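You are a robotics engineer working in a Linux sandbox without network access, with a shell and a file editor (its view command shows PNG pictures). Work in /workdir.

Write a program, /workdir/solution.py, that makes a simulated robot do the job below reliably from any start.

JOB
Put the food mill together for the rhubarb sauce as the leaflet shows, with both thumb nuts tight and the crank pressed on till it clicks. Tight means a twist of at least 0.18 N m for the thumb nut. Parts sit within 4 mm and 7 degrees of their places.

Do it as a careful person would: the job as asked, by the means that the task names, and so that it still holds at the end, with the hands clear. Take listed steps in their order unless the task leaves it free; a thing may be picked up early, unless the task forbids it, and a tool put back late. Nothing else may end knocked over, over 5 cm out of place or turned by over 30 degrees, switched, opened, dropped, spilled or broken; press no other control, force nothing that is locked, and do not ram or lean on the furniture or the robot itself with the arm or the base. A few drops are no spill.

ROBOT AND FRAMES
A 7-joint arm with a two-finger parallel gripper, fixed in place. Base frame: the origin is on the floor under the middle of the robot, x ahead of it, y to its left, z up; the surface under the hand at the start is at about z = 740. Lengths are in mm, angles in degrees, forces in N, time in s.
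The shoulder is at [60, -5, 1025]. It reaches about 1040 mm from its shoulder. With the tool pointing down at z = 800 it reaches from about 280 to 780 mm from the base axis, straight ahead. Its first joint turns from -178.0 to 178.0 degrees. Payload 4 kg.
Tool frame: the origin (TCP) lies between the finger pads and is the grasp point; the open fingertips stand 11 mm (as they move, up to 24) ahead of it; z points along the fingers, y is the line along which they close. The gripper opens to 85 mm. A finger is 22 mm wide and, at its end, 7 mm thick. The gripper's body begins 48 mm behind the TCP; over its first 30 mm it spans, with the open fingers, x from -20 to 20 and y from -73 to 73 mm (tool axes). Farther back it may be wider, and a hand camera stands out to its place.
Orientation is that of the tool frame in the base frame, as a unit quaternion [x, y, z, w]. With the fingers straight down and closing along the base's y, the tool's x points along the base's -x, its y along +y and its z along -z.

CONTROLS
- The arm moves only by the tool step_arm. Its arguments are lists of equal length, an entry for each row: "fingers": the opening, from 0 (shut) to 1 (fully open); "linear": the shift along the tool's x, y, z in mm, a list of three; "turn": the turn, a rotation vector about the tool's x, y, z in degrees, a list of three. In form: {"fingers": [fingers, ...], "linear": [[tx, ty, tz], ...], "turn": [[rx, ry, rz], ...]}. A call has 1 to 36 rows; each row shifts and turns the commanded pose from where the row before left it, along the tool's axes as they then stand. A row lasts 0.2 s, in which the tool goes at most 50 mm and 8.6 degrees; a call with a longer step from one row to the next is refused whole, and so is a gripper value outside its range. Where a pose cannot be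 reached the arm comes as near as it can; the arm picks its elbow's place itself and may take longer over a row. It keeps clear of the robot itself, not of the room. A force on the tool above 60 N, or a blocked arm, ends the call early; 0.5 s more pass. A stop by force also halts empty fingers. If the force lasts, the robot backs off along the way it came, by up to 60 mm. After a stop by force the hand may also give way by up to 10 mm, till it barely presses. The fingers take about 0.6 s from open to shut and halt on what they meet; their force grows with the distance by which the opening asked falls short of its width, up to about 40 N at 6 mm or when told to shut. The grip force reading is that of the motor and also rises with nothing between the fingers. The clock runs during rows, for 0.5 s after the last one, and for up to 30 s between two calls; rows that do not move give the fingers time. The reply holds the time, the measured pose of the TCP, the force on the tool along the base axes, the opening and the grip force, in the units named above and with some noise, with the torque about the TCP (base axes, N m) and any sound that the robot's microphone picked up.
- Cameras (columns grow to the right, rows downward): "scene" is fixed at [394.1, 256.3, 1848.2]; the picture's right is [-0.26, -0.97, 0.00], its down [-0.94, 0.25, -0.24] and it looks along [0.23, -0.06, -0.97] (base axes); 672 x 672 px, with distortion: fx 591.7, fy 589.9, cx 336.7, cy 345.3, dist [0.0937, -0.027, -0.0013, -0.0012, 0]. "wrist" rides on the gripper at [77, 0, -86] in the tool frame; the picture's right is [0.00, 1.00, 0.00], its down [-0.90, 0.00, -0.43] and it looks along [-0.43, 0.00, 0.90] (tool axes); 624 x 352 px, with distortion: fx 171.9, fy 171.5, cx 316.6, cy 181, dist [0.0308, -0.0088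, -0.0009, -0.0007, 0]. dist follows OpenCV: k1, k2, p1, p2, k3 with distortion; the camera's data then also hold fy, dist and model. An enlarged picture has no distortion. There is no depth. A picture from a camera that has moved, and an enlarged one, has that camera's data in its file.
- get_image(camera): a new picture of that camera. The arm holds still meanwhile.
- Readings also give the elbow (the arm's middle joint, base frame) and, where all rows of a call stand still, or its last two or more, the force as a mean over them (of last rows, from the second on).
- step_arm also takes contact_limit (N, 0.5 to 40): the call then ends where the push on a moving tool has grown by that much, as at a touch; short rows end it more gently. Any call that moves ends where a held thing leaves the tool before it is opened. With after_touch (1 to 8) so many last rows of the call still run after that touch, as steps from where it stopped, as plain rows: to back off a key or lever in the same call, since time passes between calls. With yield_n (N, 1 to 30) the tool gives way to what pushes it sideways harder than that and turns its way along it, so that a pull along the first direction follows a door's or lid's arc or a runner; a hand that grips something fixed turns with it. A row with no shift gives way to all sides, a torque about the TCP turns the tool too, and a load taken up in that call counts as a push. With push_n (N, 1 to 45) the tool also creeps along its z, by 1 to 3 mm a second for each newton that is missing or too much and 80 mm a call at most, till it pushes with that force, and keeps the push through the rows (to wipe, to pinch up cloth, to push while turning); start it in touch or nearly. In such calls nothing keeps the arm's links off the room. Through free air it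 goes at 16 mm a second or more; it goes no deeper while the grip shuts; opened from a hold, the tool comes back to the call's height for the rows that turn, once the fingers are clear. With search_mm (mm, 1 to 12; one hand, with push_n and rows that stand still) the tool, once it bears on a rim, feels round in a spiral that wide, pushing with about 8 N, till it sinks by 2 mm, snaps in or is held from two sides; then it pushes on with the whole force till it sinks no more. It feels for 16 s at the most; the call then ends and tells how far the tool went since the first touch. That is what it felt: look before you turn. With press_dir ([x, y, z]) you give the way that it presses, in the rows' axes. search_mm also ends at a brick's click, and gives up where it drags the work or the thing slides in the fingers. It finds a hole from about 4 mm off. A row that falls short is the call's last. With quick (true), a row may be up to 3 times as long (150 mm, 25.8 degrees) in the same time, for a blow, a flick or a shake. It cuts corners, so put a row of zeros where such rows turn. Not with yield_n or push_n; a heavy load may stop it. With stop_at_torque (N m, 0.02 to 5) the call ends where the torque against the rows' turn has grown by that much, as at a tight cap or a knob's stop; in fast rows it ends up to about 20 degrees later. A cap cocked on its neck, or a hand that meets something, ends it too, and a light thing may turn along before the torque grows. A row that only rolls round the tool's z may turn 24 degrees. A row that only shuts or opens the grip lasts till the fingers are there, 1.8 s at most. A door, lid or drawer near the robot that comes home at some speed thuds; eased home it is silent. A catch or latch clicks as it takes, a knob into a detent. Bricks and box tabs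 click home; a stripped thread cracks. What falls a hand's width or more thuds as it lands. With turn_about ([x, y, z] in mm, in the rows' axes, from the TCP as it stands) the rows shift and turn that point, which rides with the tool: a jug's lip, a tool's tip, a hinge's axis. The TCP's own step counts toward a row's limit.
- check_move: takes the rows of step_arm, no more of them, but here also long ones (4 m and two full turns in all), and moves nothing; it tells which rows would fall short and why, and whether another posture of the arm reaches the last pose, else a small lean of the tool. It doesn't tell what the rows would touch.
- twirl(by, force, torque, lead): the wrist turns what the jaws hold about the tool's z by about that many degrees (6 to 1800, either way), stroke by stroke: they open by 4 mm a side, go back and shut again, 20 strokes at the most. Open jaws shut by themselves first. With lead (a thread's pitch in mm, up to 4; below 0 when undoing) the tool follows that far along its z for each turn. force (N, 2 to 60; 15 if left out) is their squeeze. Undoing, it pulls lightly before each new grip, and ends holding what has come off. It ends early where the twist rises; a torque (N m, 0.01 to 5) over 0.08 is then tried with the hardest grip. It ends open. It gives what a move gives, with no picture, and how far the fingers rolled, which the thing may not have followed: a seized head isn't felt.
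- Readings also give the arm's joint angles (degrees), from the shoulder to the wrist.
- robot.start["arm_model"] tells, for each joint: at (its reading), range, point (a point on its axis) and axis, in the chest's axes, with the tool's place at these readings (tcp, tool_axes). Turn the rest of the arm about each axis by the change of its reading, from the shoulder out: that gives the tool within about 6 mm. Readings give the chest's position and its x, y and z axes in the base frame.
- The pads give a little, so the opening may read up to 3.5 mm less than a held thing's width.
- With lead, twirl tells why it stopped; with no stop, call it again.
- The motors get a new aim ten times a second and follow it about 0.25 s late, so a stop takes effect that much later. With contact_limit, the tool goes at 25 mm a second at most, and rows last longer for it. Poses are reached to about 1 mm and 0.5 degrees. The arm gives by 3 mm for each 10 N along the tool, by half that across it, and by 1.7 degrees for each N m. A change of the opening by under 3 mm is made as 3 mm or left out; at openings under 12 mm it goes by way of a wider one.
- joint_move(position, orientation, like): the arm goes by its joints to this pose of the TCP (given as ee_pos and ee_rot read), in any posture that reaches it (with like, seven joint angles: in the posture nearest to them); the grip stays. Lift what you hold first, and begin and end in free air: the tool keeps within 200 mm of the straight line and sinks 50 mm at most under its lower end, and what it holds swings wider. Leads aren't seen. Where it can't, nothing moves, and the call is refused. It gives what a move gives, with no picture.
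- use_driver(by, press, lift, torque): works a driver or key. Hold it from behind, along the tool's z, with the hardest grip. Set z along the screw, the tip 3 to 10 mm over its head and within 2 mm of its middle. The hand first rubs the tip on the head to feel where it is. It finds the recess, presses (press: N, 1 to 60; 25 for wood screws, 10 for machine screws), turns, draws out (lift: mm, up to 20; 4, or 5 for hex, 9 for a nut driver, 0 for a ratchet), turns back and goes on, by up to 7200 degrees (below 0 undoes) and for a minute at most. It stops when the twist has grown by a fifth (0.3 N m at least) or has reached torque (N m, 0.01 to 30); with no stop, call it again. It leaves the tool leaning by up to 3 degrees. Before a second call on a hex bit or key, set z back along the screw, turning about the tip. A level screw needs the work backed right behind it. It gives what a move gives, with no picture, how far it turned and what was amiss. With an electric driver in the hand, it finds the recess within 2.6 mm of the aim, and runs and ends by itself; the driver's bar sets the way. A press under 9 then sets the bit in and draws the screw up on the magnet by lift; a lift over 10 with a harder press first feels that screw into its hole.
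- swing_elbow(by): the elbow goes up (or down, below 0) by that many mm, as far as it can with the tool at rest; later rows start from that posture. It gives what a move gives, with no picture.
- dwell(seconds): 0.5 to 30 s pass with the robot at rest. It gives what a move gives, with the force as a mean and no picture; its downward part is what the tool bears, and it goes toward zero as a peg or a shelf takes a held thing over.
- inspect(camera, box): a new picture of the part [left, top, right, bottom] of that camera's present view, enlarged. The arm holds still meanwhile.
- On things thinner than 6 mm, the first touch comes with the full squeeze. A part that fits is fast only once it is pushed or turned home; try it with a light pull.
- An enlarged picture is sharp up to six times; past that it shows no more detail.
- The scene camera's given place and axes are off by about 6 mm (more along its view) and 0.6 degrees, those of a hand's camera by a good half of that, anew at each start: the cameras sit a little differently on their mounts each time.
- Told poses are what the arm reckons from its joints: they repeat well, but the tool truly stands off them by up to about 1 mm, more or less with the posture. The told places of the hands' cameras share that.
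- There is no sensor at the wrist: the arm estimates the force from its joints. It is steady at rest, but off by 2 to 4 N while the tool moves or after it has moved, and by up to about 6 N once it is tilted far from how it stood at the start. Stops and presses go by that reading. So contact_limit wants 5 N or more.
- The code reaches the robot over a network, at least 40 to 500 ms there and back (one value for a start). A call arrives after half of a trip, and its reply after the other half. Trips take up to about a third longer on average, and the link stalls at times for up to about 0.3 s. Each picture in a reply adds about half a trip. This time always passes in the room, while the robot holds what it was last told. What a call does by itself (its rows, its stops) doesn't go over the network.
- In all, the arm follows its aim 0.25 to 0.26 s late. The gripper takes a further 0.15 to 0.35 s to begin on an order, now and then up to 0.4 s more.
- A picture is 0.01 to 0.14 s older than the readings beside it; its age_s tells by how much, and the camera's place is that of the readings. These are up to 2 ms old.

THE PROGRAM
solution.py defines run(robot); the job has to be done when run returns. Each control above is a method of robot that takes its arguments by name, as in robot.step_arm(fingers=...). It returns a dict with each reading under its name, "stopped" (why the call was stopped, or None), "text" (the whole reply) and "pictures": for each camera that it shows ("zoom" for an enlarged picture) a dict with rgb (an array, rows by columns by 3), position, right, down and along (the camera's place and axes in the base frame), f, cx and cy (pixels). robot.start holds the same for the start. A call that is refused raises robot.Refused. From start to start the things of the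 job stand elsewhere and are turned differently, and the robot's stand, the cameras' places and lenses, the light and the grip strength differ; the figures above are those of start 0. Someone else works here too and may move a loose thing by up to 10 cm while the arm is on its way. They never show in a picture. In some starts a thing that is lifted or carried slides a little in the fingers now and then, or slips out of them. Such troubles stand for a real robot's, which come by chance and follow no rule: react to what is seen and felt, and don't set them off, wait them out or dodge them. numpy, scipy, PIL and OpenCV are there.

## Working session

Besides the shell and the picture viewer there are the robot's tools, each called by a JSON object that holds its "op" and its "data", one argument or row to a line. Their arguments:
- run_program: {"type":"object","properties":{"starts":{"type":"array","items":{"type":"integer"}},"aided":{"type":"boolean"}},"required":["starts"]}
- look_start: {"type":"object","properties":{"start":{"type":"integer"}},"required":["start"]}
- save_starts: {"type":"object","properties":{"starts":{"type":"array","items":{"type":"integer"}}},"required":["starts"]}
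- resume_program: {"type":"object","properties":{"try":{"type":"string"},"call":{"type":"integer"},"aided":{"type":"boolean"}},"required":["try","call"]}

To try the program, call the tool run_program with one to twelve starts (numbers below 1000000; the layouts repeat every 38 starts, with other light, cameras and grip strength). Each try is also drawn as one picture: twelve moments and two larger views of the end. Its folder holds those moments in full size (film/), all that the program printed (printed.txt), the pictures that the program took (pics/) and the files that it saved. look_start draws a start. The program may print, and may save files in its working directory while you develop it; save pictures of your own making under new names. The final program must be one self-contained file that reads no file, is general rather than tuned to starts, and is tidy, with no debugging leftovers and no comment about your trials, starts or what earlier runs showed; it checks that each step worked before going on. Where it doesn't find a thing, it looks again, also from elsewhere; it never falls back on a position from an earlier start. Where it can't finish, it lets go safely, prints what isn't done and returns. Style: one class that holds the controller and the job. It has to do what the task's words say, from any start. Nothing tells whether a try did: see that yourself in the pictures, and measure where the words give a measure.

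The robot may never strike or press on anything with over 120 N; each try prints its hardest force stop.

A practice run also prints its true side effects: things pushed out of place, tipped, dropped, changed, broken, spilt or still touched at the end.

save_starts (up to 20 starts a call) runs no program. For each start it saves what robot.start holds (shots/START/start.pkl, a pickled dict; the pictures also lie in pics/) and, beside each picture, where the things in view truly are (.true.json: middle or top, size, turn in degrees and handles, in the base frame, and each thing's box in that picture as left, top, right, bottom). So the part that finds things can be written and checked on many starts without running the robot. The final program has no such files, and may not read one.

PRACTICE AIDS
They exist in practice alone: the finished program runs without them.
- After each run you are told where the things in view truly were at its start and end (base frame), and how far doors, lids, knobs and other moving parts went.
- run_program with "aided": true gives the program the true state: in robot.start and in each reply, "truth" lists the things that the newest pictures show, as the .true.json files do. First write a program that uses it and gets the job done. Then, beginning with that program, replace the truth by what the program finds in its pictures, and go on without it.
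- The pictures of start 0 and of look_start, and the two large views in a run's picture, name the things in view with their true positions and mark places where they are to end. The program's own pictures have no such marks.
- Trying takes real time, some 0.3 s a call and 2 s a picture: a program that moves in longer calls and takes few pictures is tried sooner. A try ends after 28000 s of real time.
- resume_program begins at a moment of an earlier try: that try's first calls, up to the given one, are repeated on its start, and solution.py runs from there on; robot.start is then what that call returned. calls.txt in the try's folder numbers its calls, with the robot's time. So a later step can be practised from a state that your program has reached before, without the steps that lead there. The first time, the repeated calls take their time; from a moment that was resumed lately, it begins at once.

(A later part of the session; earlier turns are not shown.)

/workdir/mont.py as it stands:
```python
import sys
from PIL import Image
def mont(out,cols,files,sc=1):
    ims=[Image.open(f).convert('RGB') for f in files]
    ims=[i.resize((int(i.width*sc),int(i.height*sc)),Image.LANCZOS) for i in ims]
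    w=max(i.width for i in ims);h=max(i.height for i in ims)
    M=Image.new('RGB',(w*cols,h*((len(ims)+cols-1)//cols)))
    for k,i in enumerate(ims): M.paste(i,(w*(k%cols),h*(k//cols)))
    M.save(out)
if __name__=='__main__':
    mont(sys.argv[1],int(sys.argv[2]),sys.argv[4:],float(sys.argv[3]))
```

{"op": "run_program", "data": {
  "starts": [1,2,3,5,9,11,15,17],
  "aided": true
}}

```text
start 1: the program ran to its end; ended at 1 s after 2 calls; force stops 0; side effects: none; picture: runs/003_start1/film.png
truly, at the start (base frame, mm): mill stand middle [624.0, 215.0, 755.0], turned 95.0 degrees; mill leg middle [544.0, 389.0, 790.0], turned 95.0 degrees; mill leg middle [594.0, 393.0, 790.0], turned 95.0 degrees; mill leg middle [644.0, 398.0, 790.0], turned 95.0 degrees; sauce bowl middle [524.0, 546.0, 771.0], turned 170.0 degrees; mill pan middle [713.0, 589.0, 784.0], turned 11.0 degrees; sieve disc middle [681.0, -218.0, 758.0], turned -178.0 degrees; mill paddle middle [515.0, 61.0, 793.0], turned 0.0 degrees; mill spring middle [569.0, -201.0, 759.0], turned -95.0 degrees; mill bridge middle [770.0, -70.0, 759.0], turned -90.0 degrees; thumb nut middle [610.0, -193.0, 756.0], turned -108.0 degrees; thumb nut middle [585.0, -141.0, 756.0], turned -119.0 degrees; mill crank middle [484.0, -101.0, 756.0], turned 89.0 degrees; mill parts board middle [650.0, -70.0, 750.0], turned -90.0 degrees
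truly, at the end (base frame, mm): mill stand middle [624.0, 215.0, 755.0], turned 95.0 degrees; mill leg middle [544.0, 389.0, 790.0], turned 95.0 degrees; mill leg middle [594.0, 393.0, 790.0], turned 95.0 degrees; mill leg middle [644.0, 398.0, 790.0], turned 95.0 degrees; sauce bowl middle [524.0, 546.0, 771.0], turned 170.0 degrees; mill pan middle [713.0, 589.0, 784.0], turned 11.0 degrees; sieve disc middle [681.0, -218.0, 758.0], turned -178.0 degrees; mill paddle middle [515.0, 61.0, 793.0], turned 0.0 degrees; mill spring middle [569.0, -201.0, 759.0], turned -95.0 degrees; mill bridge middle [770.0, -70.0, 759.0], turned -90.0 degrees; thumb nut middle [610.0, -193.0, 756.0], turned -108.0 degrees; thumb nut middle [585.0, -141.0, 756.0], turned -119.0 degrees; mill crank middle [484.0, -101.0, 756.0], turned 89.0 degrees; mill parts board middle [650.0, -70.0, 750.0], turned -90.0 degrees

start 2: the program ran to its end; ended at 1 s after 2 calls; force stops 0; side effects: none; picture: runs/003_start2/film.png
truly, at the start (base frame, mm): mill stand middle [692.0, 153.0, 755.0], turned -166.0 degrees; mill leg middle [543.0, 373.0, 790.0], turned 86.0 degrees; mill leg middle [592.0, 370.0, 790.0], turned 86.0 degrees; mill leg middle [642.0, 367.0, 790.0], turned 86.0 degrees; sauce bowl middle [531.0, 518.0, 771.0], turned -89.0 degrees; mill pan middle [709.0, 544.0, 784.0], turned -157.0 degrees; sieve disc middle [680.0, -50.0, 759.0], turned 90.0 degrees; mill paddle middle [531.0, -23.0, 793.0], turned -13.0 degrees; mill spring middle [467.0, -125.0, 749.0], turned -99.0 degrees; mill bridge middle [770.0, -120.0, 759.0], turned -90.0 degrees; thumb nut middle [538.0, -268.0, 748.0], turned 121.0 degrees; thumb nut middle [562.0,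 -189.0, 756.0], turned -13.0 degrees; mill crank middle [672.0, -231.0, 760.0], turned -107.0 degrees; mill parts board middle [650.0, -120.0, 750.0], turned -90.0 degrees
truly, at the end (base frame, mm): mill stand middle [692.0, 153.0, 755.0], turned -166.0 degrees; mill leg middle [543.0, 373.0, 790.0], turned 86.0 degrees; mill leg middle [592.0, 370.0, 790.0], turned 86.0 degrees; mill leg middle [642.0, 367.0, 790.0], turned 86.0 degrees; sauce bowl middle [531.0, 518.0, 771.0], turned -89.0 degrees; mill pan middle [709.0, 544.0, 784.0], turned -157.0 degrees; sieve disc middle [680.0, -50.0, 759.0], turned 90.0 degrees; mill paddle middle [531.0, -23.0, 793.0], turned -13.0 degrees; mill spring middle [467.0, -125.0, 749.0], turned -99.0 degrees; mill bridge middle [770.0, -120.0, 759.0], turned -90.0 degrees; thumb nut middle [538.0, -268.0, 748.0], turned 121.0 degrees; thumb nut middle [562.0, -189.0, 756.0], turned -13.0 degrees; mill crank middle [672.0, -231.0, 760.0], turned -107.0 degrees; mill parts board middle [650.0, -120.0, 750.0], turned -90.0 degrees

start 3: the program ran to its end; ended at 0 s after 2 calls; force stops 0; side effects: none; picture: runs/003_start3/film.png
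truly, at the start (base frame, mm): mill stand middle [630.0, 151.0, 755.0], turned 3.0 degrees; mill leg middle [454.0, 320.0, 790.0], turned 87.0 degrees; mill leg middle [504.0, 317.0, 790.0], turned 87.0 degrees; mill leg middle [554.0, 314.0, 790.0], turned 87.0 degrees; sauce bowl middle [464.0, 485.0, 771.0], turned -16.0 degrees; mill pan middle [666.0, 495.0, 784.0], turned 133.0 degrees; sieve disc middle [580.0, -50.0, 759.0], turned 90.0 degrees; mill paddle middle [415.0, -33.0, 793.0], turned -7.0 degrees; mill spring middle [635.0, -241.0, 759.0], turned -173.0 degrees; mill bridge middle [670.0, -120.0, 759.0], turned -90.0 degrees; thumb nut middle [620.0, -150.0, 756.0], turned 131.0 degrees; thumb nut middle [386.0, -112.0, 749.0], turned 176.0 degrees; mill crank middle [501.0, -145.0, 760.0], turned -51.0 degrees; mill parts board middle [550.0, -120.0, 750.0], turned -90.0 degrees
truly, at the end (base frame, mm): mill stand middle [630.0, 151.0, 755.0], turned 3.0 degrees; mill leg middle [454.0, 320.0, 790.0], turned 87.0 degrees; mill leg middle [504.0, 317.0, 790.0], turned 87.0 degrees; mill leg middle [554.0, 314.0, 790.0], turned 87.0 degrees; sauce bowl middle [464.0, 485.0, 771.0], turned -16.0 degrees; mill pan middle [666.0, 495.0, 784.0], turned 133.0 degrees; sieve disc middle [580.0, -50.0, 759.0], turned 90.0 degrees; mill paddle middle [415.0, -33.0, 793.0], turned -7.0 degrees; mill spring middle [635.0, -241.0, 759.0], turned -173.0 degrees; mill bridge middle [670.0, -120.0, 759.0], turned -90.0 degrees; thumb nut middle [620.0, -150.0, 756.0], turned 131.0 degrees; thumb nut middle [386.0, -112.0, 749.0], turned 176.0 degrees; mill crank middle [501.0, -145.0, 760.0], turned -51.0 degrees; mill parts board middle [550.0, -120.0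, 750.0], turned -90.0 degrees

start 5: the program ran to its end; ended at 1 s after 3 calls; force stops 0; side effects: none; picture: runs/003_start5/film.png
truly, at the start (base frame, mm): mill stand middle [546.0, 133.0, 755.0], turned -9.0 degrees; mill leg middle [458.0, 318.0, 790.0], turned 98.0 degrees; mill leg middle [508.0, 325.0, 790.0], turned 98.0 degrees; mill leg middle [557.0, 331.0, 790.0], turned 98.0 degrees; sauce bowl middle [427.0, 454.0, 771.0], turned 117.0 degrees; mill pan middle [660.0, 540.0, 784.0], turned -144.0 degrees; sieve disc middle [552.0, -35.0, 759.0], turned 168.0 degrees; mill paddle middle [385.0, -70.0, 788.0], turned 17.0 degrees; mill spring middle [413.0, -205.0, 759.0], turned -41.0 degrees; mill bridge middle [684.0, -121.0, 759.0], turned -89.0 degrees; thumb nut middle [534.0, -267.0, 751.0], turned -120.0 degrees; thumb nut middle [591.0, -113.0, 756.0], turned -68.0 degrees; mill crank middle [611.0, -275.0, 751.0], turned 17.0 degrees; mill pan board middle [554.0, 432.0, 751.0], turned -82.0 degrees
truly, at the end (base frame, mm): mill stand middle [546.0, 133.0, 755.0], turned -9.0 degrees; mill leg middle [458.0, 318.0, 790.0], turned 98.0 degrees; mill leg middle [508.0, 325.0, 790.0], turned 98.0 degrees; mill leg middle [557.0, 331.0, 790.0], turned 98.0 degrees; sauce bowl middle [427.0, 454.0, 771.0], turned 117.0 degrees; mill pan middle [660.0, 540.0, 784.0], turned -144.0 degrees; sieve disc middle [552.0, -35.0, 759.0], turned 168.0 degrees; mill paddle middle [385.0, -70.0, 788.0], turned 17.0 degrees; mill spring middle [413.0, -205.0, 759.0], turned -41.0 degrees; mill bridge middle [684.0, -121.0, 759.0], turned -89.0 degrees; thumb nut middle [534.0, -267.0, 751.0], turned -120.0 degrees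; thumb nut middle [591.0, -113.0, 756.0], turned -68.0 degrees; mill crank middle [611.0, -275.0, 751.0], turned 17.0 degrees; mill pan board middle [554.0, 432.0, 751.0], turned -82.0 degrees

start 9: the program ran to its end; ended at 1 s after 3 calls; force stops 0; side effects: none; picture: runs/003_start9/film.png
truly, at the start (base frame, mm): mill stand middle [516.0, 94.0, 755.0], turned 83.0 degrees; mill leg middle [408.0, 306.0, 790.0], turned 96.0 degrees; mill leg middle [458.0, 311.0, 790.0], turned 96.0 degrees; mill leg middle [508.0, 317.0, 790.0], turned 96.0 degrees; sauce bowl middle [377.0, 490.0, 771.0], turned 79.0 degrees; mill pan middle [597.0, 441.0, 784.0], turned -167.0 degrees; sieve disc middle [533.0, -195.0, 759.0], turned 104.0 degrees; mill paddle middle [363.0, -89.0, 793.0], turned 94.0 degrees; mill spring middle [340.0, -295.0, 749.0], turned -89.0 degrees; mill bridge middle [636.0, -189.0, 759.0], turned -89.0 degrees; thumb nut middle [354.0, -211.0, 751.0], turned -33.0 degrees; thumb nut middle [419.0, -230.0, 756.0], turned 155.0 degrees; mill crank middle [568.0, -302.0, 759.0], turned 139.0 degrees; mill parts board middle [516.0, -191.0, 750.0], turned -89.0 degrees; food mill leaflet middle [842.0, 94.0, 873.0], turned -81.0 degrees
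truly, at the end (base frame, mm): mill stand middle [516.0, 94.0, 755.0], turned 83.0 degrees; mill leg middle [408.0, 306.0, 790.0], turned 96.0 degrees; mill leg middle [458.0, 311.0, 790.0], turned 96.0 degrees; mill leg middle [508.0, 317.0, 790.0], turned 96.0 degrees; sauce bowl middle [377.0, 490.0, 771.0], turned 79.0 degrees; mill pan middle [597.0, 441.0, 784.0], turned -167.0 degrees; sieve disc middle [533.0, -195.0, 759.0], turned 104.0 degrees; mill paddle middle [363.0, -89.0, 793.0], turned 94.0 degrees; mill spring middle [340.0, -295.0, 749.0], turned -89.0 degrees; mill bridge middle [636.0, -189.0, 759.0], turned -89.0 degrees; thumb nut middle [354.0, -211.0, 751.0], turned -33.0 degrees; thumb nut middle [419.0, -230.0, 756.0], turned 155.0 degrees; mill crank middle [568.0, -302.0, 759.0], turned 139.0 degrees; mill parts board middle [516.0, -191.0, 750.0], turned -89.0 degrees; food mill leaflet middle [842.0, 94.0, 873.0], turned -81.0 degrees

start 11: the program ran to its end; ended at 1 s after 2 calls; force stops 0; side effects: none; picture: runs/003_start11/film.png
truly, at the start (base frame, mm): mill stand middle [499.0, 194.0, 755.0], turned -89.0 degrees; mill leg middle [406.0, 407.0, 790.0], turned 96.0 degrees; mill leg middle [455.0, 412.0, 790.0], turned 96.0 degrees; mill leg middle [505.0, 417.0, 790.0], turned 96.0 degrees; sauce bowl middle [364.0, 571.0, 771.0], turned -169.0 degrees; mill pan middle [566.0, 545.0, 784.0], turned 4.0 degrees; sieve disc middle [537.0, -186.0, 759.0], turned 29.0 degrees; mill paddle middle [360.0, 0.0, 793.0], turned 18.0 degrees; mill spring middle [455.0, -201.0, 759.0], turned 127.0 degrees; mill bridge middle [620.0, -70.0, 759.0], turned -90.0 degrees; thumb nut middle [516.0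, 75.0, 749.0], turned 169.0 degrees; thumb nut middle [481.0, 5.0, 756.0], turned -177.0 degrees; mill crank middle [346.0, -168.0, 755.0], turned -32.0 degrees; mill parts board middle [500.0, -70.0, 750.0], turned -90.0 degrees
truly, at the end (base frame, mm): mill stand middle [499.0, 194.0, 755.0], turned -89.0 degrees; mill leg middle [406.0, 407.0, 790.0], turned 96.0 degrees; mill leg middle [455.0, 412.0, 790.0], turned 96.0 degrees; mill leg middle [505.0, 417.0, 790.0], turned 96.0 degrees; sauce bowl middle [364.0, 571.0, 771.0], turned -169.0 degrees; mill pan middle [566.0, 545.0, 784.0], turned 4.0 degrees; sieve disc middle [537.0, -186.0, 759.0], turned 29.0 degrees; mill paddle middle [360.0, 0.0, 793.0], turned 18.0 degrees; mill spring middle [455.0, -201.0, 759.0], turned 127.0 degrees; mill bridge middle [620.0, -70.0, 759.0], turned -90.0 degrees; thumb nut middle [516.0, 75.0, 749.0], turned 169.0 degrees; thumb nut middle [481.0, 5.0, 756.0], turned -177.0 degrees; mill crank middle [346.0, -168.0, 755.0], turned -32.0 degrees; mill parts board middle [500.0, -70.0, 750.0], turned -90.0 degrees

start 15: the program ran to its end; ended at 2 s after 3 calls; force stops 0; side effects: none; picture: runs/003_start15/film.png
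truly, at the start (base frame, mm): mill stand middle [572.0, 134.0, 755.0], turned 3.0 degrees; mill leg middle [452.0, 327.0, 790.0], turned 92.0 degrees; mill leg middle [502.0, 329.0, 790.0], turned 92.0 degrees; mill leg middle [552.0, 330.0, 790.0], turned 92.0 degrees; sauce bowl middle [428.0, 455.0, 771.0], turned 171.0 degrees; mill pan middle [639.0, 507.0, 784.0], turned -48.0 degrees; sieve disc middle [584.0, -139.0, 759.0], turned 93.0 degrees; mill paddle middle [403.0, 4.0, 793.0], turned 52.0 degrees; mill spring middle [384.0, -227.0, 751.0], turned -52.0 degrees; mill bridge middle [670.0, -120.0, 759.0], turned -90.0 degrees; thumb nut middle [581.0, -263.0, 751.0], turned -8.0 degrees; thumb nut middle [468.0, -262.0, 752.0], turned -70.0 degrees; mill crank middle [648.0, -247.0, 760.0], turned -164.0 degrees; mill parts board middle [550.0, -120.0, 750.0], turned -90.0 degrees
truly, at the end (base frame, mm): mill stand middle [572.0, 134.0, 755.0], turned 3.0 degrees; mill leg middle [452.0, 327.0, 790.0], turned 92.0 degrees; mill leg middle [502.0, 329.0, 790.0], turned 92.0 degrees; mill leg middle [552.0, 330.0, 790.0], turned 92.0 degrees; sauce bowl middle [428.0, 455.0, 771.0], turned 171.0 degrees; mill pan middle [639.0, 507.0, 784.0], turned -48.0 degrees; sieve disc middle [584.0, -139.0, 759.0], turned 93.0 degrees; mill paddle middle [403.0, 4.0, 793.0], turned 52.0 degrees; mill spring middle [384.0, -227.0, 751.0], turned -52.0 degrees; mill bridge middle [670.0, -120.0, 759.0], turned -90.0 degrees; thumb nut middle [581.0, -263.0, 751.0], turned -8.0 degrees; thumb nut middle [468.0, -262.0, 752.0], turned -70.0 degrees; mill crank middle [648.0, -247.0, 760.0], turned -164.0 degrees; mill parts board middle [550.0, -120.0,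 750.0], turned -90.0 degrees

start 17: the program ran to its end; ended at 0 s after 2 calls; force stops 0; side effects: none; picture: runs/003_start17/film.png
truly, at the start (base frame, mm): mill stand middle [538.0, 208.0, 755.0], turned -83.0 degrees; mill leg middle [440.0, 382.0, 790.0], turned 93.0 degrees; mill leg middle [490.0, 385.0, 790.0], turned 93.0 degrees; mill leg middle [540.0, 387.0, 790.0], turned 93.0 degrees; sauce bowl middle [435.0, 555.0, 771.0], turned -63.0 degrees; mill pan middle [613.0, 611.0, 784.0], turned -13.0 degrees; sieve disc middle [605.0, -52.0, 759.0], turned -169.0 degrees; mill paddle middle [382.0, -19.0, 784.0], turned -100.0 degrees; mill spring middle [560.0, -216.0, 759.0], turned 89.0 degrees; mill bridge middle [688.0, -96.0, 759.0], turned -90.0 degrees; thumb nut middle [487.0, 79.0, 748.0], turned 3.0 degrees; thumb nut middle [535.0, 77.0, 748.0], turned -52.0 degrees; mill crank middle [638.0, -216.0, 760.0], turned -161.0 degrees; mill pan board middle [546.0, 487.0, 751.0], turned -87.0 degrees
truly, at the end (base frame, mm): mill stand middle [538.0, 208.0, 755.0], turned -83.0 degrees; mill leg middle [440.0, 382.0, 790.0], turned 93.0 degrees; mill leg middle [490.0, 385.0, 790.0], turned 93.0 degrees; mill leg middle [540.0, 387.0, 790.0], turned 93.0 degrees; sauce bowl middle [435.0, 555.0, 771.0], turned -63.0 degrees; mill pan middle [613.0, 611.0, 784.0], turned -13.0 degrees; sieve disc middle [605.0, -52.0, 759.0], turned -169.0 degrees; mill paddle middle [382.0, -19.0, 784.0], turned -100.0 degrees; mill spring middle [560.0, -216.0, 759.0], turned 89.0 degrees; mill bridge middle [688.0, -96.0, 759.0], turned -90.0 degrees; thumb nut middle [487.0, 79.0, 748.0], turned 3.0 degrees; thumb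 nut middle [535.0, 77.0, 748.0], turned -52.0 degrees; mill crank middle [638.0, -216.0, 760.0], turned -161.0 degrees; mill pan board middle [546.0, 487.0, 751.0], turned -87.0 degrees
```

```bash
cd /workdir; python3 mont.py pics/a.png 5 1 runs/003*/t_ank* runs/003*/t_nut* runs/003*/t_dle* runs/003*/t_ing* runs/003*/t_isc*
```

```text
(no output)
```

View /workdir/pics/a.png

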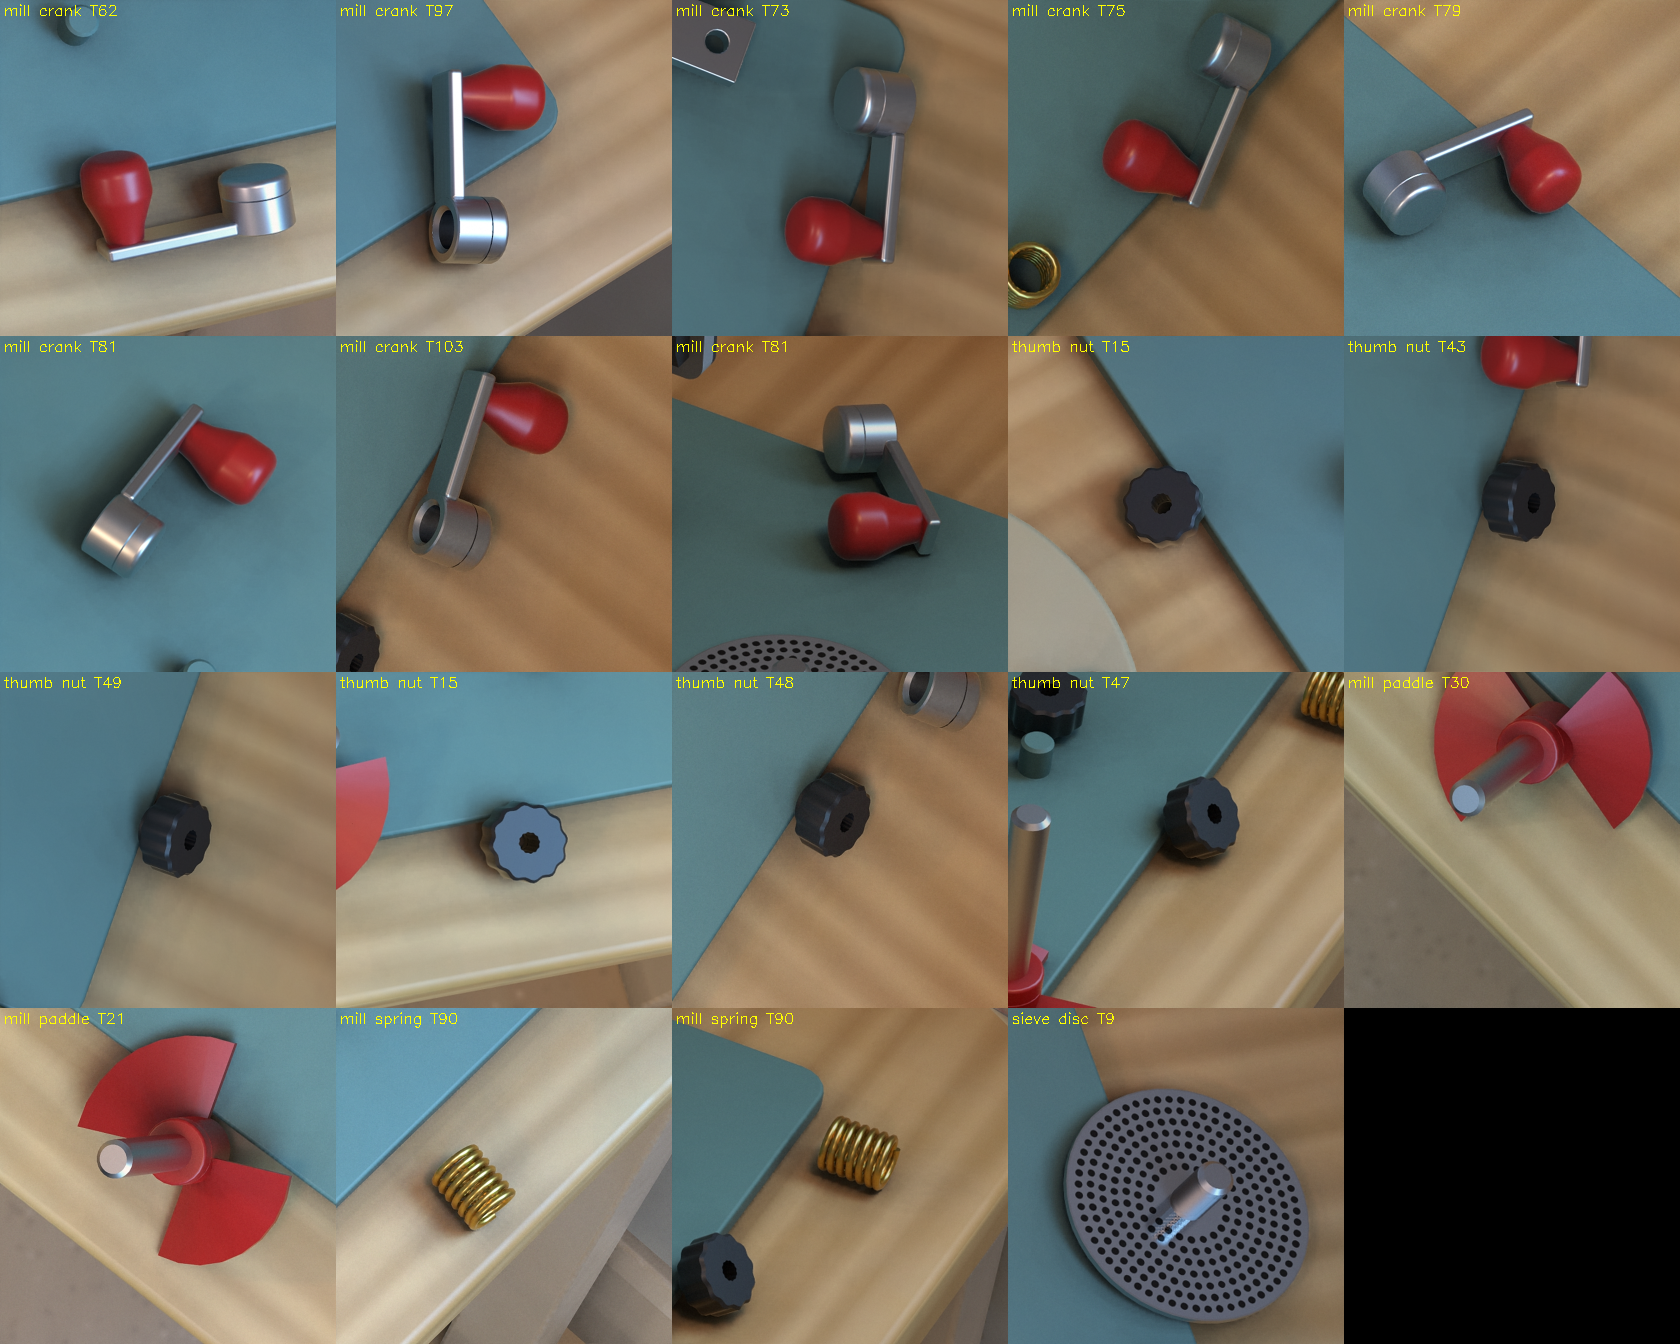

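```bash
cd /workdir; pip list 2>/dev/null | head -30; free -g; df -h . | tail -1; cat > solution.py <<'E'
import numpy as np, cv2, pickle, os, time
from scipy.spatial.transform import Rotation as Rot
def proj(c,P):
    d=np.array(P,float)-c['position']; x=d@c['right']/(d@c['along']); y=d@c['down']/(d@c['along'])
    k1,k2,p1,p2,k3=c['dist']; r=x*x+y*y; g=1+k1*r+k2*r*r
    return np.array([c['cx']+c['f']*(x*g+2*p1*x*y+p2*(r+2*x*x)), c['cy']+c['fy']*(y*g+p1*(r+2*y*y)+2*p2*x*y)]), d@c['along']
def down(yaw,tilt=0):
    return (Rot.from_euler('z',yaw,degrees=True)*Rot.from_euler('x',180,degrees=True)*Rot.from_euler('y',tilt,degrees=True))
class A:
    def __init__(s,robot):
        s.r=robot; s.last=robot.start; s.g=1; s.log=[]
        s.w=robot.start['pictures']['wrist']; s.c=robot.start['pictures']['scene']
        s.p0=s.p; s.R0=s.R
    @property
    def p(s): return np.array(s.last['ee_pos'])
    @property
    def R(s): return Rot.from_quat(s.last['ee_rot'])
    def go(s,p,R):
        p=np.array(p,float); p0,R0=s.p,s.R; rv=(R0.inv()*R).as_rotvec(degrees=True)
        n=int(max(np.linalg.norm(p-p0)/40,np.linalg.norm(rv)/8))+1
        lin=[(R0*Rot.from_rotvec(rv*i/n,degrees=True)).inv().apply((p-p0)/n).tolist() for i in range(n)]
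        t=time.time()
        s.last=s.r.step_arm(fingers=[s.g]*n,linear=lin,turn=[(rv/n).tolist()]*n)
        print('go',n,round(time.time()-t,1),s.last['clock'],(s.p-p).round(1),(R.inv()*s.R).as_rotvec(degrees=True).round(2),s.last['joint angles'],s.last['contact_force'],s.last['stopped'])
    def grip(s,g):
        s.g=g; s.last=s.r.step_arm(fingers=[g],linear=[[0,0,0]],turn=[[0,0,0]]); print('grip',g,s.last['width'],s.last['gripper_force'],s.p)
    def zoom(s,cam,P,rad,tag):
        c=s.c if cam=='scene' else s.w
        if cam=='wrist': P=s.R0.apply(s.R.inv().apply(np.array(P)-s.p))+s.p0
        u,z=proj(c,P); h=rad*c['f']/z; t=time.time()
        r=s.r.inspect(camera=cam,box=[int(u[0]-h),int(u[1]-h),int(u[0]+h),int(u[1]+h)])
        print(tag,round(time.time()-t,1),list(r.keys()),r['text'])
        s.log.append(dict(tag=tag,cam=cam,pic=r['pictures']['zoom'],st={k:v for k,v in s.last.items() if k!='pictures'}))
    def view(s,P,yaw,tilt,d,rad,tag):
        R=down(yaw,tilt); p=np.array(P)-R.apply(np.array([77,0,-86])+d*np.array([-.26,0,.966]))
        s.go(p,R); s.last=s.r.dwell(seconds=.5); s.zoom('wrist',P,rad,tag)
def run(robot):
    print(os.getcwd(),os.cpu_count(),os.path.exists('/workdir/mont.py'))
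    a=A(robot); T={t['name']:np.array(t['centre']) for t in robot.start['truth']}
    try:
        a.go([400,-300,1100],down(-120)); print(a.last['text'],a.last['pictures'].keys())
        for n in T: a.zoom('scene',T[n],100 if n[-3:] in('and','pan','dge','ard') else 60,n)
        S=T['mill stand']
        for yaw,tilt,d in ((-120,0,260),(-30,0,260),(60,0,260),(150,0,260),(90,-35,260),(0,0,400),(-90,-35,300)):
            a.view(S,yaw,tilt,d,92,'mill stand')
        a.go([500,300,1000],down(0))
        for n,r in (('mill pan',90),('sauce bowl',58),('mill leg',50),('mill paddle',55),('sieve disc',45),('mill crank',36),('thumb nut',20),('mill spring',20),('mill bridge',80)):
            for yaw,tilt in ((-90,-40),(0,0),(100,-40)) if T[n][1]>0 else ((-90,0),(20,0),(100,-40)):
                a.view(T[n],yaw,tilt,250,r,n)
        a.go([550,150,1000],down(90))
        a.go([600,100,1000],down(120,-80))
        for g in (1,.6,.3,0):
            a.grip(g); a.zoom('scene',a.p+a.R.apply([0,0,-60]),100,'hand'); a.zoom('wrist',a.p,60,'hand')
        a.go(a.p,a.R*Rot.from_euler('z',90,degrees=True));a.zoom('scene',a.p+a.R.apply([0,0,-80]),130,'hand')
        robot.get_image(camera='wrist')
    finally:
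        pickle.dump(a.log,open('log.pkl','wb'))
E
```

```text
               total        used        free      shared  buff/cache   available
Mem:               3           0           3           0           0           3
Swap:              0           0           0
/dev/vda        252G  1.5G   80G   2% /
```

{"op": "run_program", "data": {
  "starts": [18],
  "aided": true
}}

```text
start 18: the program crashed; ended at 206 s after 131 calls; force stops 0; side effects: none; picture: runs/004_start18/film.png
truly, at the start (base frame, mm): mill stand middle [512.0, 110.0, 755.0], turned -88.0 degrees; mill leg middle [400.0, 259.0, 790.0], turned 90.0 degrees; mill leg middle [450.0, 259.0, 790.0], turned 90.0 degrees; mill leg middle [500.0, 259.0, 790.0], turned 90.0 degrees; sauce bowl middle [368.0, 380.0, 771.0], turned -107.0 degrees; mill pan middle [578.0, 431.0, 784.0], turned -176.0 degrees; sieve disc middle [538.0, -58.0, 759.0], turned 5.0 degrees; mill paddle middle [370.0, -42.0, 793.0], turned -100.0 degrees; mill spring middle [428.0, -196.0, 759.0], turned -80.0 degrees; mill bridge middle [620.0, -170.0, 759.0], turned -90.0 degrees; thumb nut middle [359.0, -188.0, 756.0], turned -49.0 degrees; thumb nut middle [475.0, -320.0, 748.0], turned 76.0 degrees; mill crank middle [488.0, -262.0, 760.0], turned -137.0 degrees; mill parts board middle [500.0, -170.0, 750.0], turned -90.0 degrees
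truly, at the end (base frame, mm): mill stand middle [512.0, 110.0, 755.0], turned -88.0 degrees; mill leg middle [400.0, 259.0, 790.0], turned 90.0 degrees; mill leg middle [450.0, 259.0, 790.0], turned 90.0 degrees; mill leg middle [500.0, 259.0, 790.0], turned 90.0 degrees; sauce bowl middle [368.0, 380.0, 771.0], turned -107.0 degrees; mill pan middle [578.0, 431.0, 784.0], turned -176.0 degrees; sieve disc middle [538.0, -58.0, 759.0], turned 5.0 degrees; mill paddle middle [370.0, -42.0, 793.0], turned -100.0 degrees; mill spring middle [428.0, -196.0, 759.0], turned -80.0 degrees; mill bridge middle [620.0, -170.0, 759.0], turned -90.0 degrees; thumb nut middle [359.0, -188.0, 756.0], turned -49.0 degrees; thumb nut middle [475.0, -320.0, 748.0], turned 76.0 degrees; mill crank middle [488.0, -262.0, 760.0], turned -137.0 degrees; mill parts board middle [500.0, -170.0, 750.0], turned -90.0 degrees; food mill leaflet middle [826.0, 181.0, 873.0], turned -80.0 degrees
12] [-12.9, 42.6, 6.8, 68.3, 175.5, -69.5, 175.4] [2.1, 0.2, 1.5] None
go 20 0.6 190.0 [  14.8 -260.   -85.3] [ 95.23  29.97 113.77] [-11.9, 42.6, 7.1, 68.0, 176.2, -70.0, 174.8] [1.9, 1.9, 0.4] None
grip 1 85.3 0.2 [ 614.9 -160.   914.8]
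hand 0.8 ['stopped', 'text', '3.72 times; it has an f, cx and cy of its own', 'truth', 'pictures'] 3.72 times; it has an f, cx and cy of its own
hand 0.7 ['stopped', 'text', '1.88 times; it has an f, cx and cy of its own', 'truth', 'pictures'] 1.88 times; it has an f, cx and cy of its own
grip 0.6 51.3 0.1 [ 614.9 -160.   914.8]
hand 0.9 ['stopped', 'text', '3.72 times; it has an f, cx and cy of its own', 'truth', 'pictures'] 3.72 times; it has an f, cx and cy of its own
hand 0.8 ['stopped', 'text', '1.88 times; it has an f, cx and cy of its own', 'truth', 'pictures'] 1.88 times; it has an f, cx and cy of its own
grip 0.3 25.2 0.1 [ 614.9 -160.   914.8]
hand 1.3 ['stopped', 'text', '3.72 times; it has an f, cx and cy of its own', 'truth', 'pictures'] 3.72 times; it has an f, cx and cy of its own
hand 0.9 ['stopped', 'text', '1.88 times; it has an f, cx and cy of its own', 'truth', 'pictures'] 1.88 times; it has an f, cx and cy of its own
grip 0 0.0 27.4 [ 614.9 -160.   914.8]
hand 1.2 ['stopped', 'text', '3.72 times; it has an f, cx and cy of its own', 'truth', 'pictures'] 3.72 times; it has an f, cx and cy of its own
hand 1.0 ['stopped', 'text', '1.88 times; it has an f, cx and cy of its own', 'truth', 'pictures'] 1.88 times; it has an f, cx and cy of its own
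go 12 2.5 205.1 [ 0.4 -0.1  0. ] [-0.06 -0.12  0.29] [4.3, 46.8, 41.4, 68.7, 151.3, -74.8, 101.3] [0.5, 0.4, 1.4] None
Traceback (most recent call last):
  File "solution.py", line 54, in run
    a.go(a.p,a.R*Rot.from_euler('z',90,degrees=True));a.zoom('scene',a.p+a.R.apply([0,0,-80]),130,'hand')
                                                      ~~~~~~^^^^^^^^^^^^^^^^^^^^^^^^^^^^^^^^^^^^^^^^^^^^^
  File "solution.py", line 31, in zoom
    r=s.r.inspect(camera=cam,box=[int(u[0]-h),int(u[1]-h),int(u[0]+h),int(u[1]+h)])
Refused: 689 is not a number from 0 to 672
```

```bash
cd /workdir; python3 - <<'E'
import pickle,numpy as np,cv2
L=pickle.load(open('runs/004_start18/log.pkl','rb'))
print([(i,l['tag'][-5:],l['cam'][0],l['pic']['rgb'].shape[:2],round(l['pic']['f'])) for i,l in enumerate(L)])
def M(ids,cols,out):
    ims=[L[i]['pic']['rgb'][:,:,::-1].copy() for i in ids]
    h=max(i.shape[0] for i in ims);w=max(i.shape[1] for i in ims)
    o=np.zeros((h*((len(ims)+cols-1)//cols),w*cols,3),np.uint8)
    for k,i in enumerate(ims):
        cv2.putText(i,str(ids[k]),(3,18),0,.6,(0,255,255),2)
        o[h*(k//cols):h*(k//cols)+i.shape[0],w*(k%cols):w*(k%cols)+i.shape[1]]=i
    cv2.imwrite(out,o)
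M([15,18,20,21,24,27,30,33,36],3,'pics/a.png')
M([45,49,51,46,50,52],3,'pics/b.png')
E
```

```text
[(0, 'stand', 's', (672, 672), 3552), (1, 'l leg', 's', (672, 672), 5992), (2, ' bowl', 's', (672, 672), 6156), (3, 'l pan', 's', (672, 672), 3835), (4, ' disc', 's', (672, 672), 5705), (5, 'addle', 's', (672, 672), 5348), (6, 'pring', 's', (672, 672), 5425), (7, 'ridge', 's', (672, 672), 3422), (8, 'b nut', 's', (672, 672), 5372), (9, 'crank', 's', (672, 672), 5396), (10, 'board', 's', (672, 672), 3335), (11, 'stand', 'w', (350, 624), 488), (12, 'stand', 'w', (350, 624), 484), (13, 'stand', 'w', (350, 624), 488), (14, 'stand', 'w', (350, 624), 488), (15, 'stand', 'w', (350, 624), 492), (16, 'stand', 'w', (350, 624), 754), (17, 'stand', 'w', (350, 624), 565), (18, 'l pan', 'w', (350, 624), 480), (19, 'l pan', 'w', (350, 624), 480), (20, 'l pan', 'w', (350, 624), 459), (21, ' bowl', 'w', (350, 624), 746), (22, ' bowl', 'w', (350, 624), 746), (23, ' bowl', 'w', (350, 624), 745), (24, 'l leg', 'w', (350, 624), 862), (25, 'l leg', 'w', (350, 624), 850), (26, 'l leg', 'w', (350, 624), 817), (27, 'addle', 'w', (350, 624), 784), (28, 'addle', 'w', (350, 624), 794), (29, 'addle', 'w', (350, 624), 794), (30, ' disc', 'w', (350, 624), 957), (31, ' disc', 'w', (350, 624), 957), (32, ' disc', 'w', (350, 624), 957), (33, 'crank', 'w', (350, 624), 1183), (34, 'crank', 'w', (350, 624), 1205), (35, 'crank', 'w', (350, 624), 1205), (36, 'b nut', 'w', (350, 624), 2154), (37, 'b nut', 'w', (350, 624), 2154), (38, 'b nut', 'w', (350, 624), 2154), (39, 'pring', 'w', (350, 624), 2154), (40, 'pring', 'w', (350, 624), 2154), (41, 'pring', 'w', (350, 624), 2154), (42, 'ridge', 'w', (350, 624), 539), (43, 'ridge', 'w', (350, 624), 544), (44, 'ridge', 'w', (350, 624), 544), (45, 'hand', 's', (672, 672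), 2717), (46, 'hand', 'w', (350, 624), 323), (47, 'hand', 's', (672, 672), 2717), (48, 'hand', 'w', (350, 624), 323), (49, 'hand', 's', (672, 672), 2717), (50, 'hand', 'w', (350, 624), 323), (51, 'hand', 's', (672, 672), 2717), (52, 'hand', 'w', (350, 624), 323)]
```

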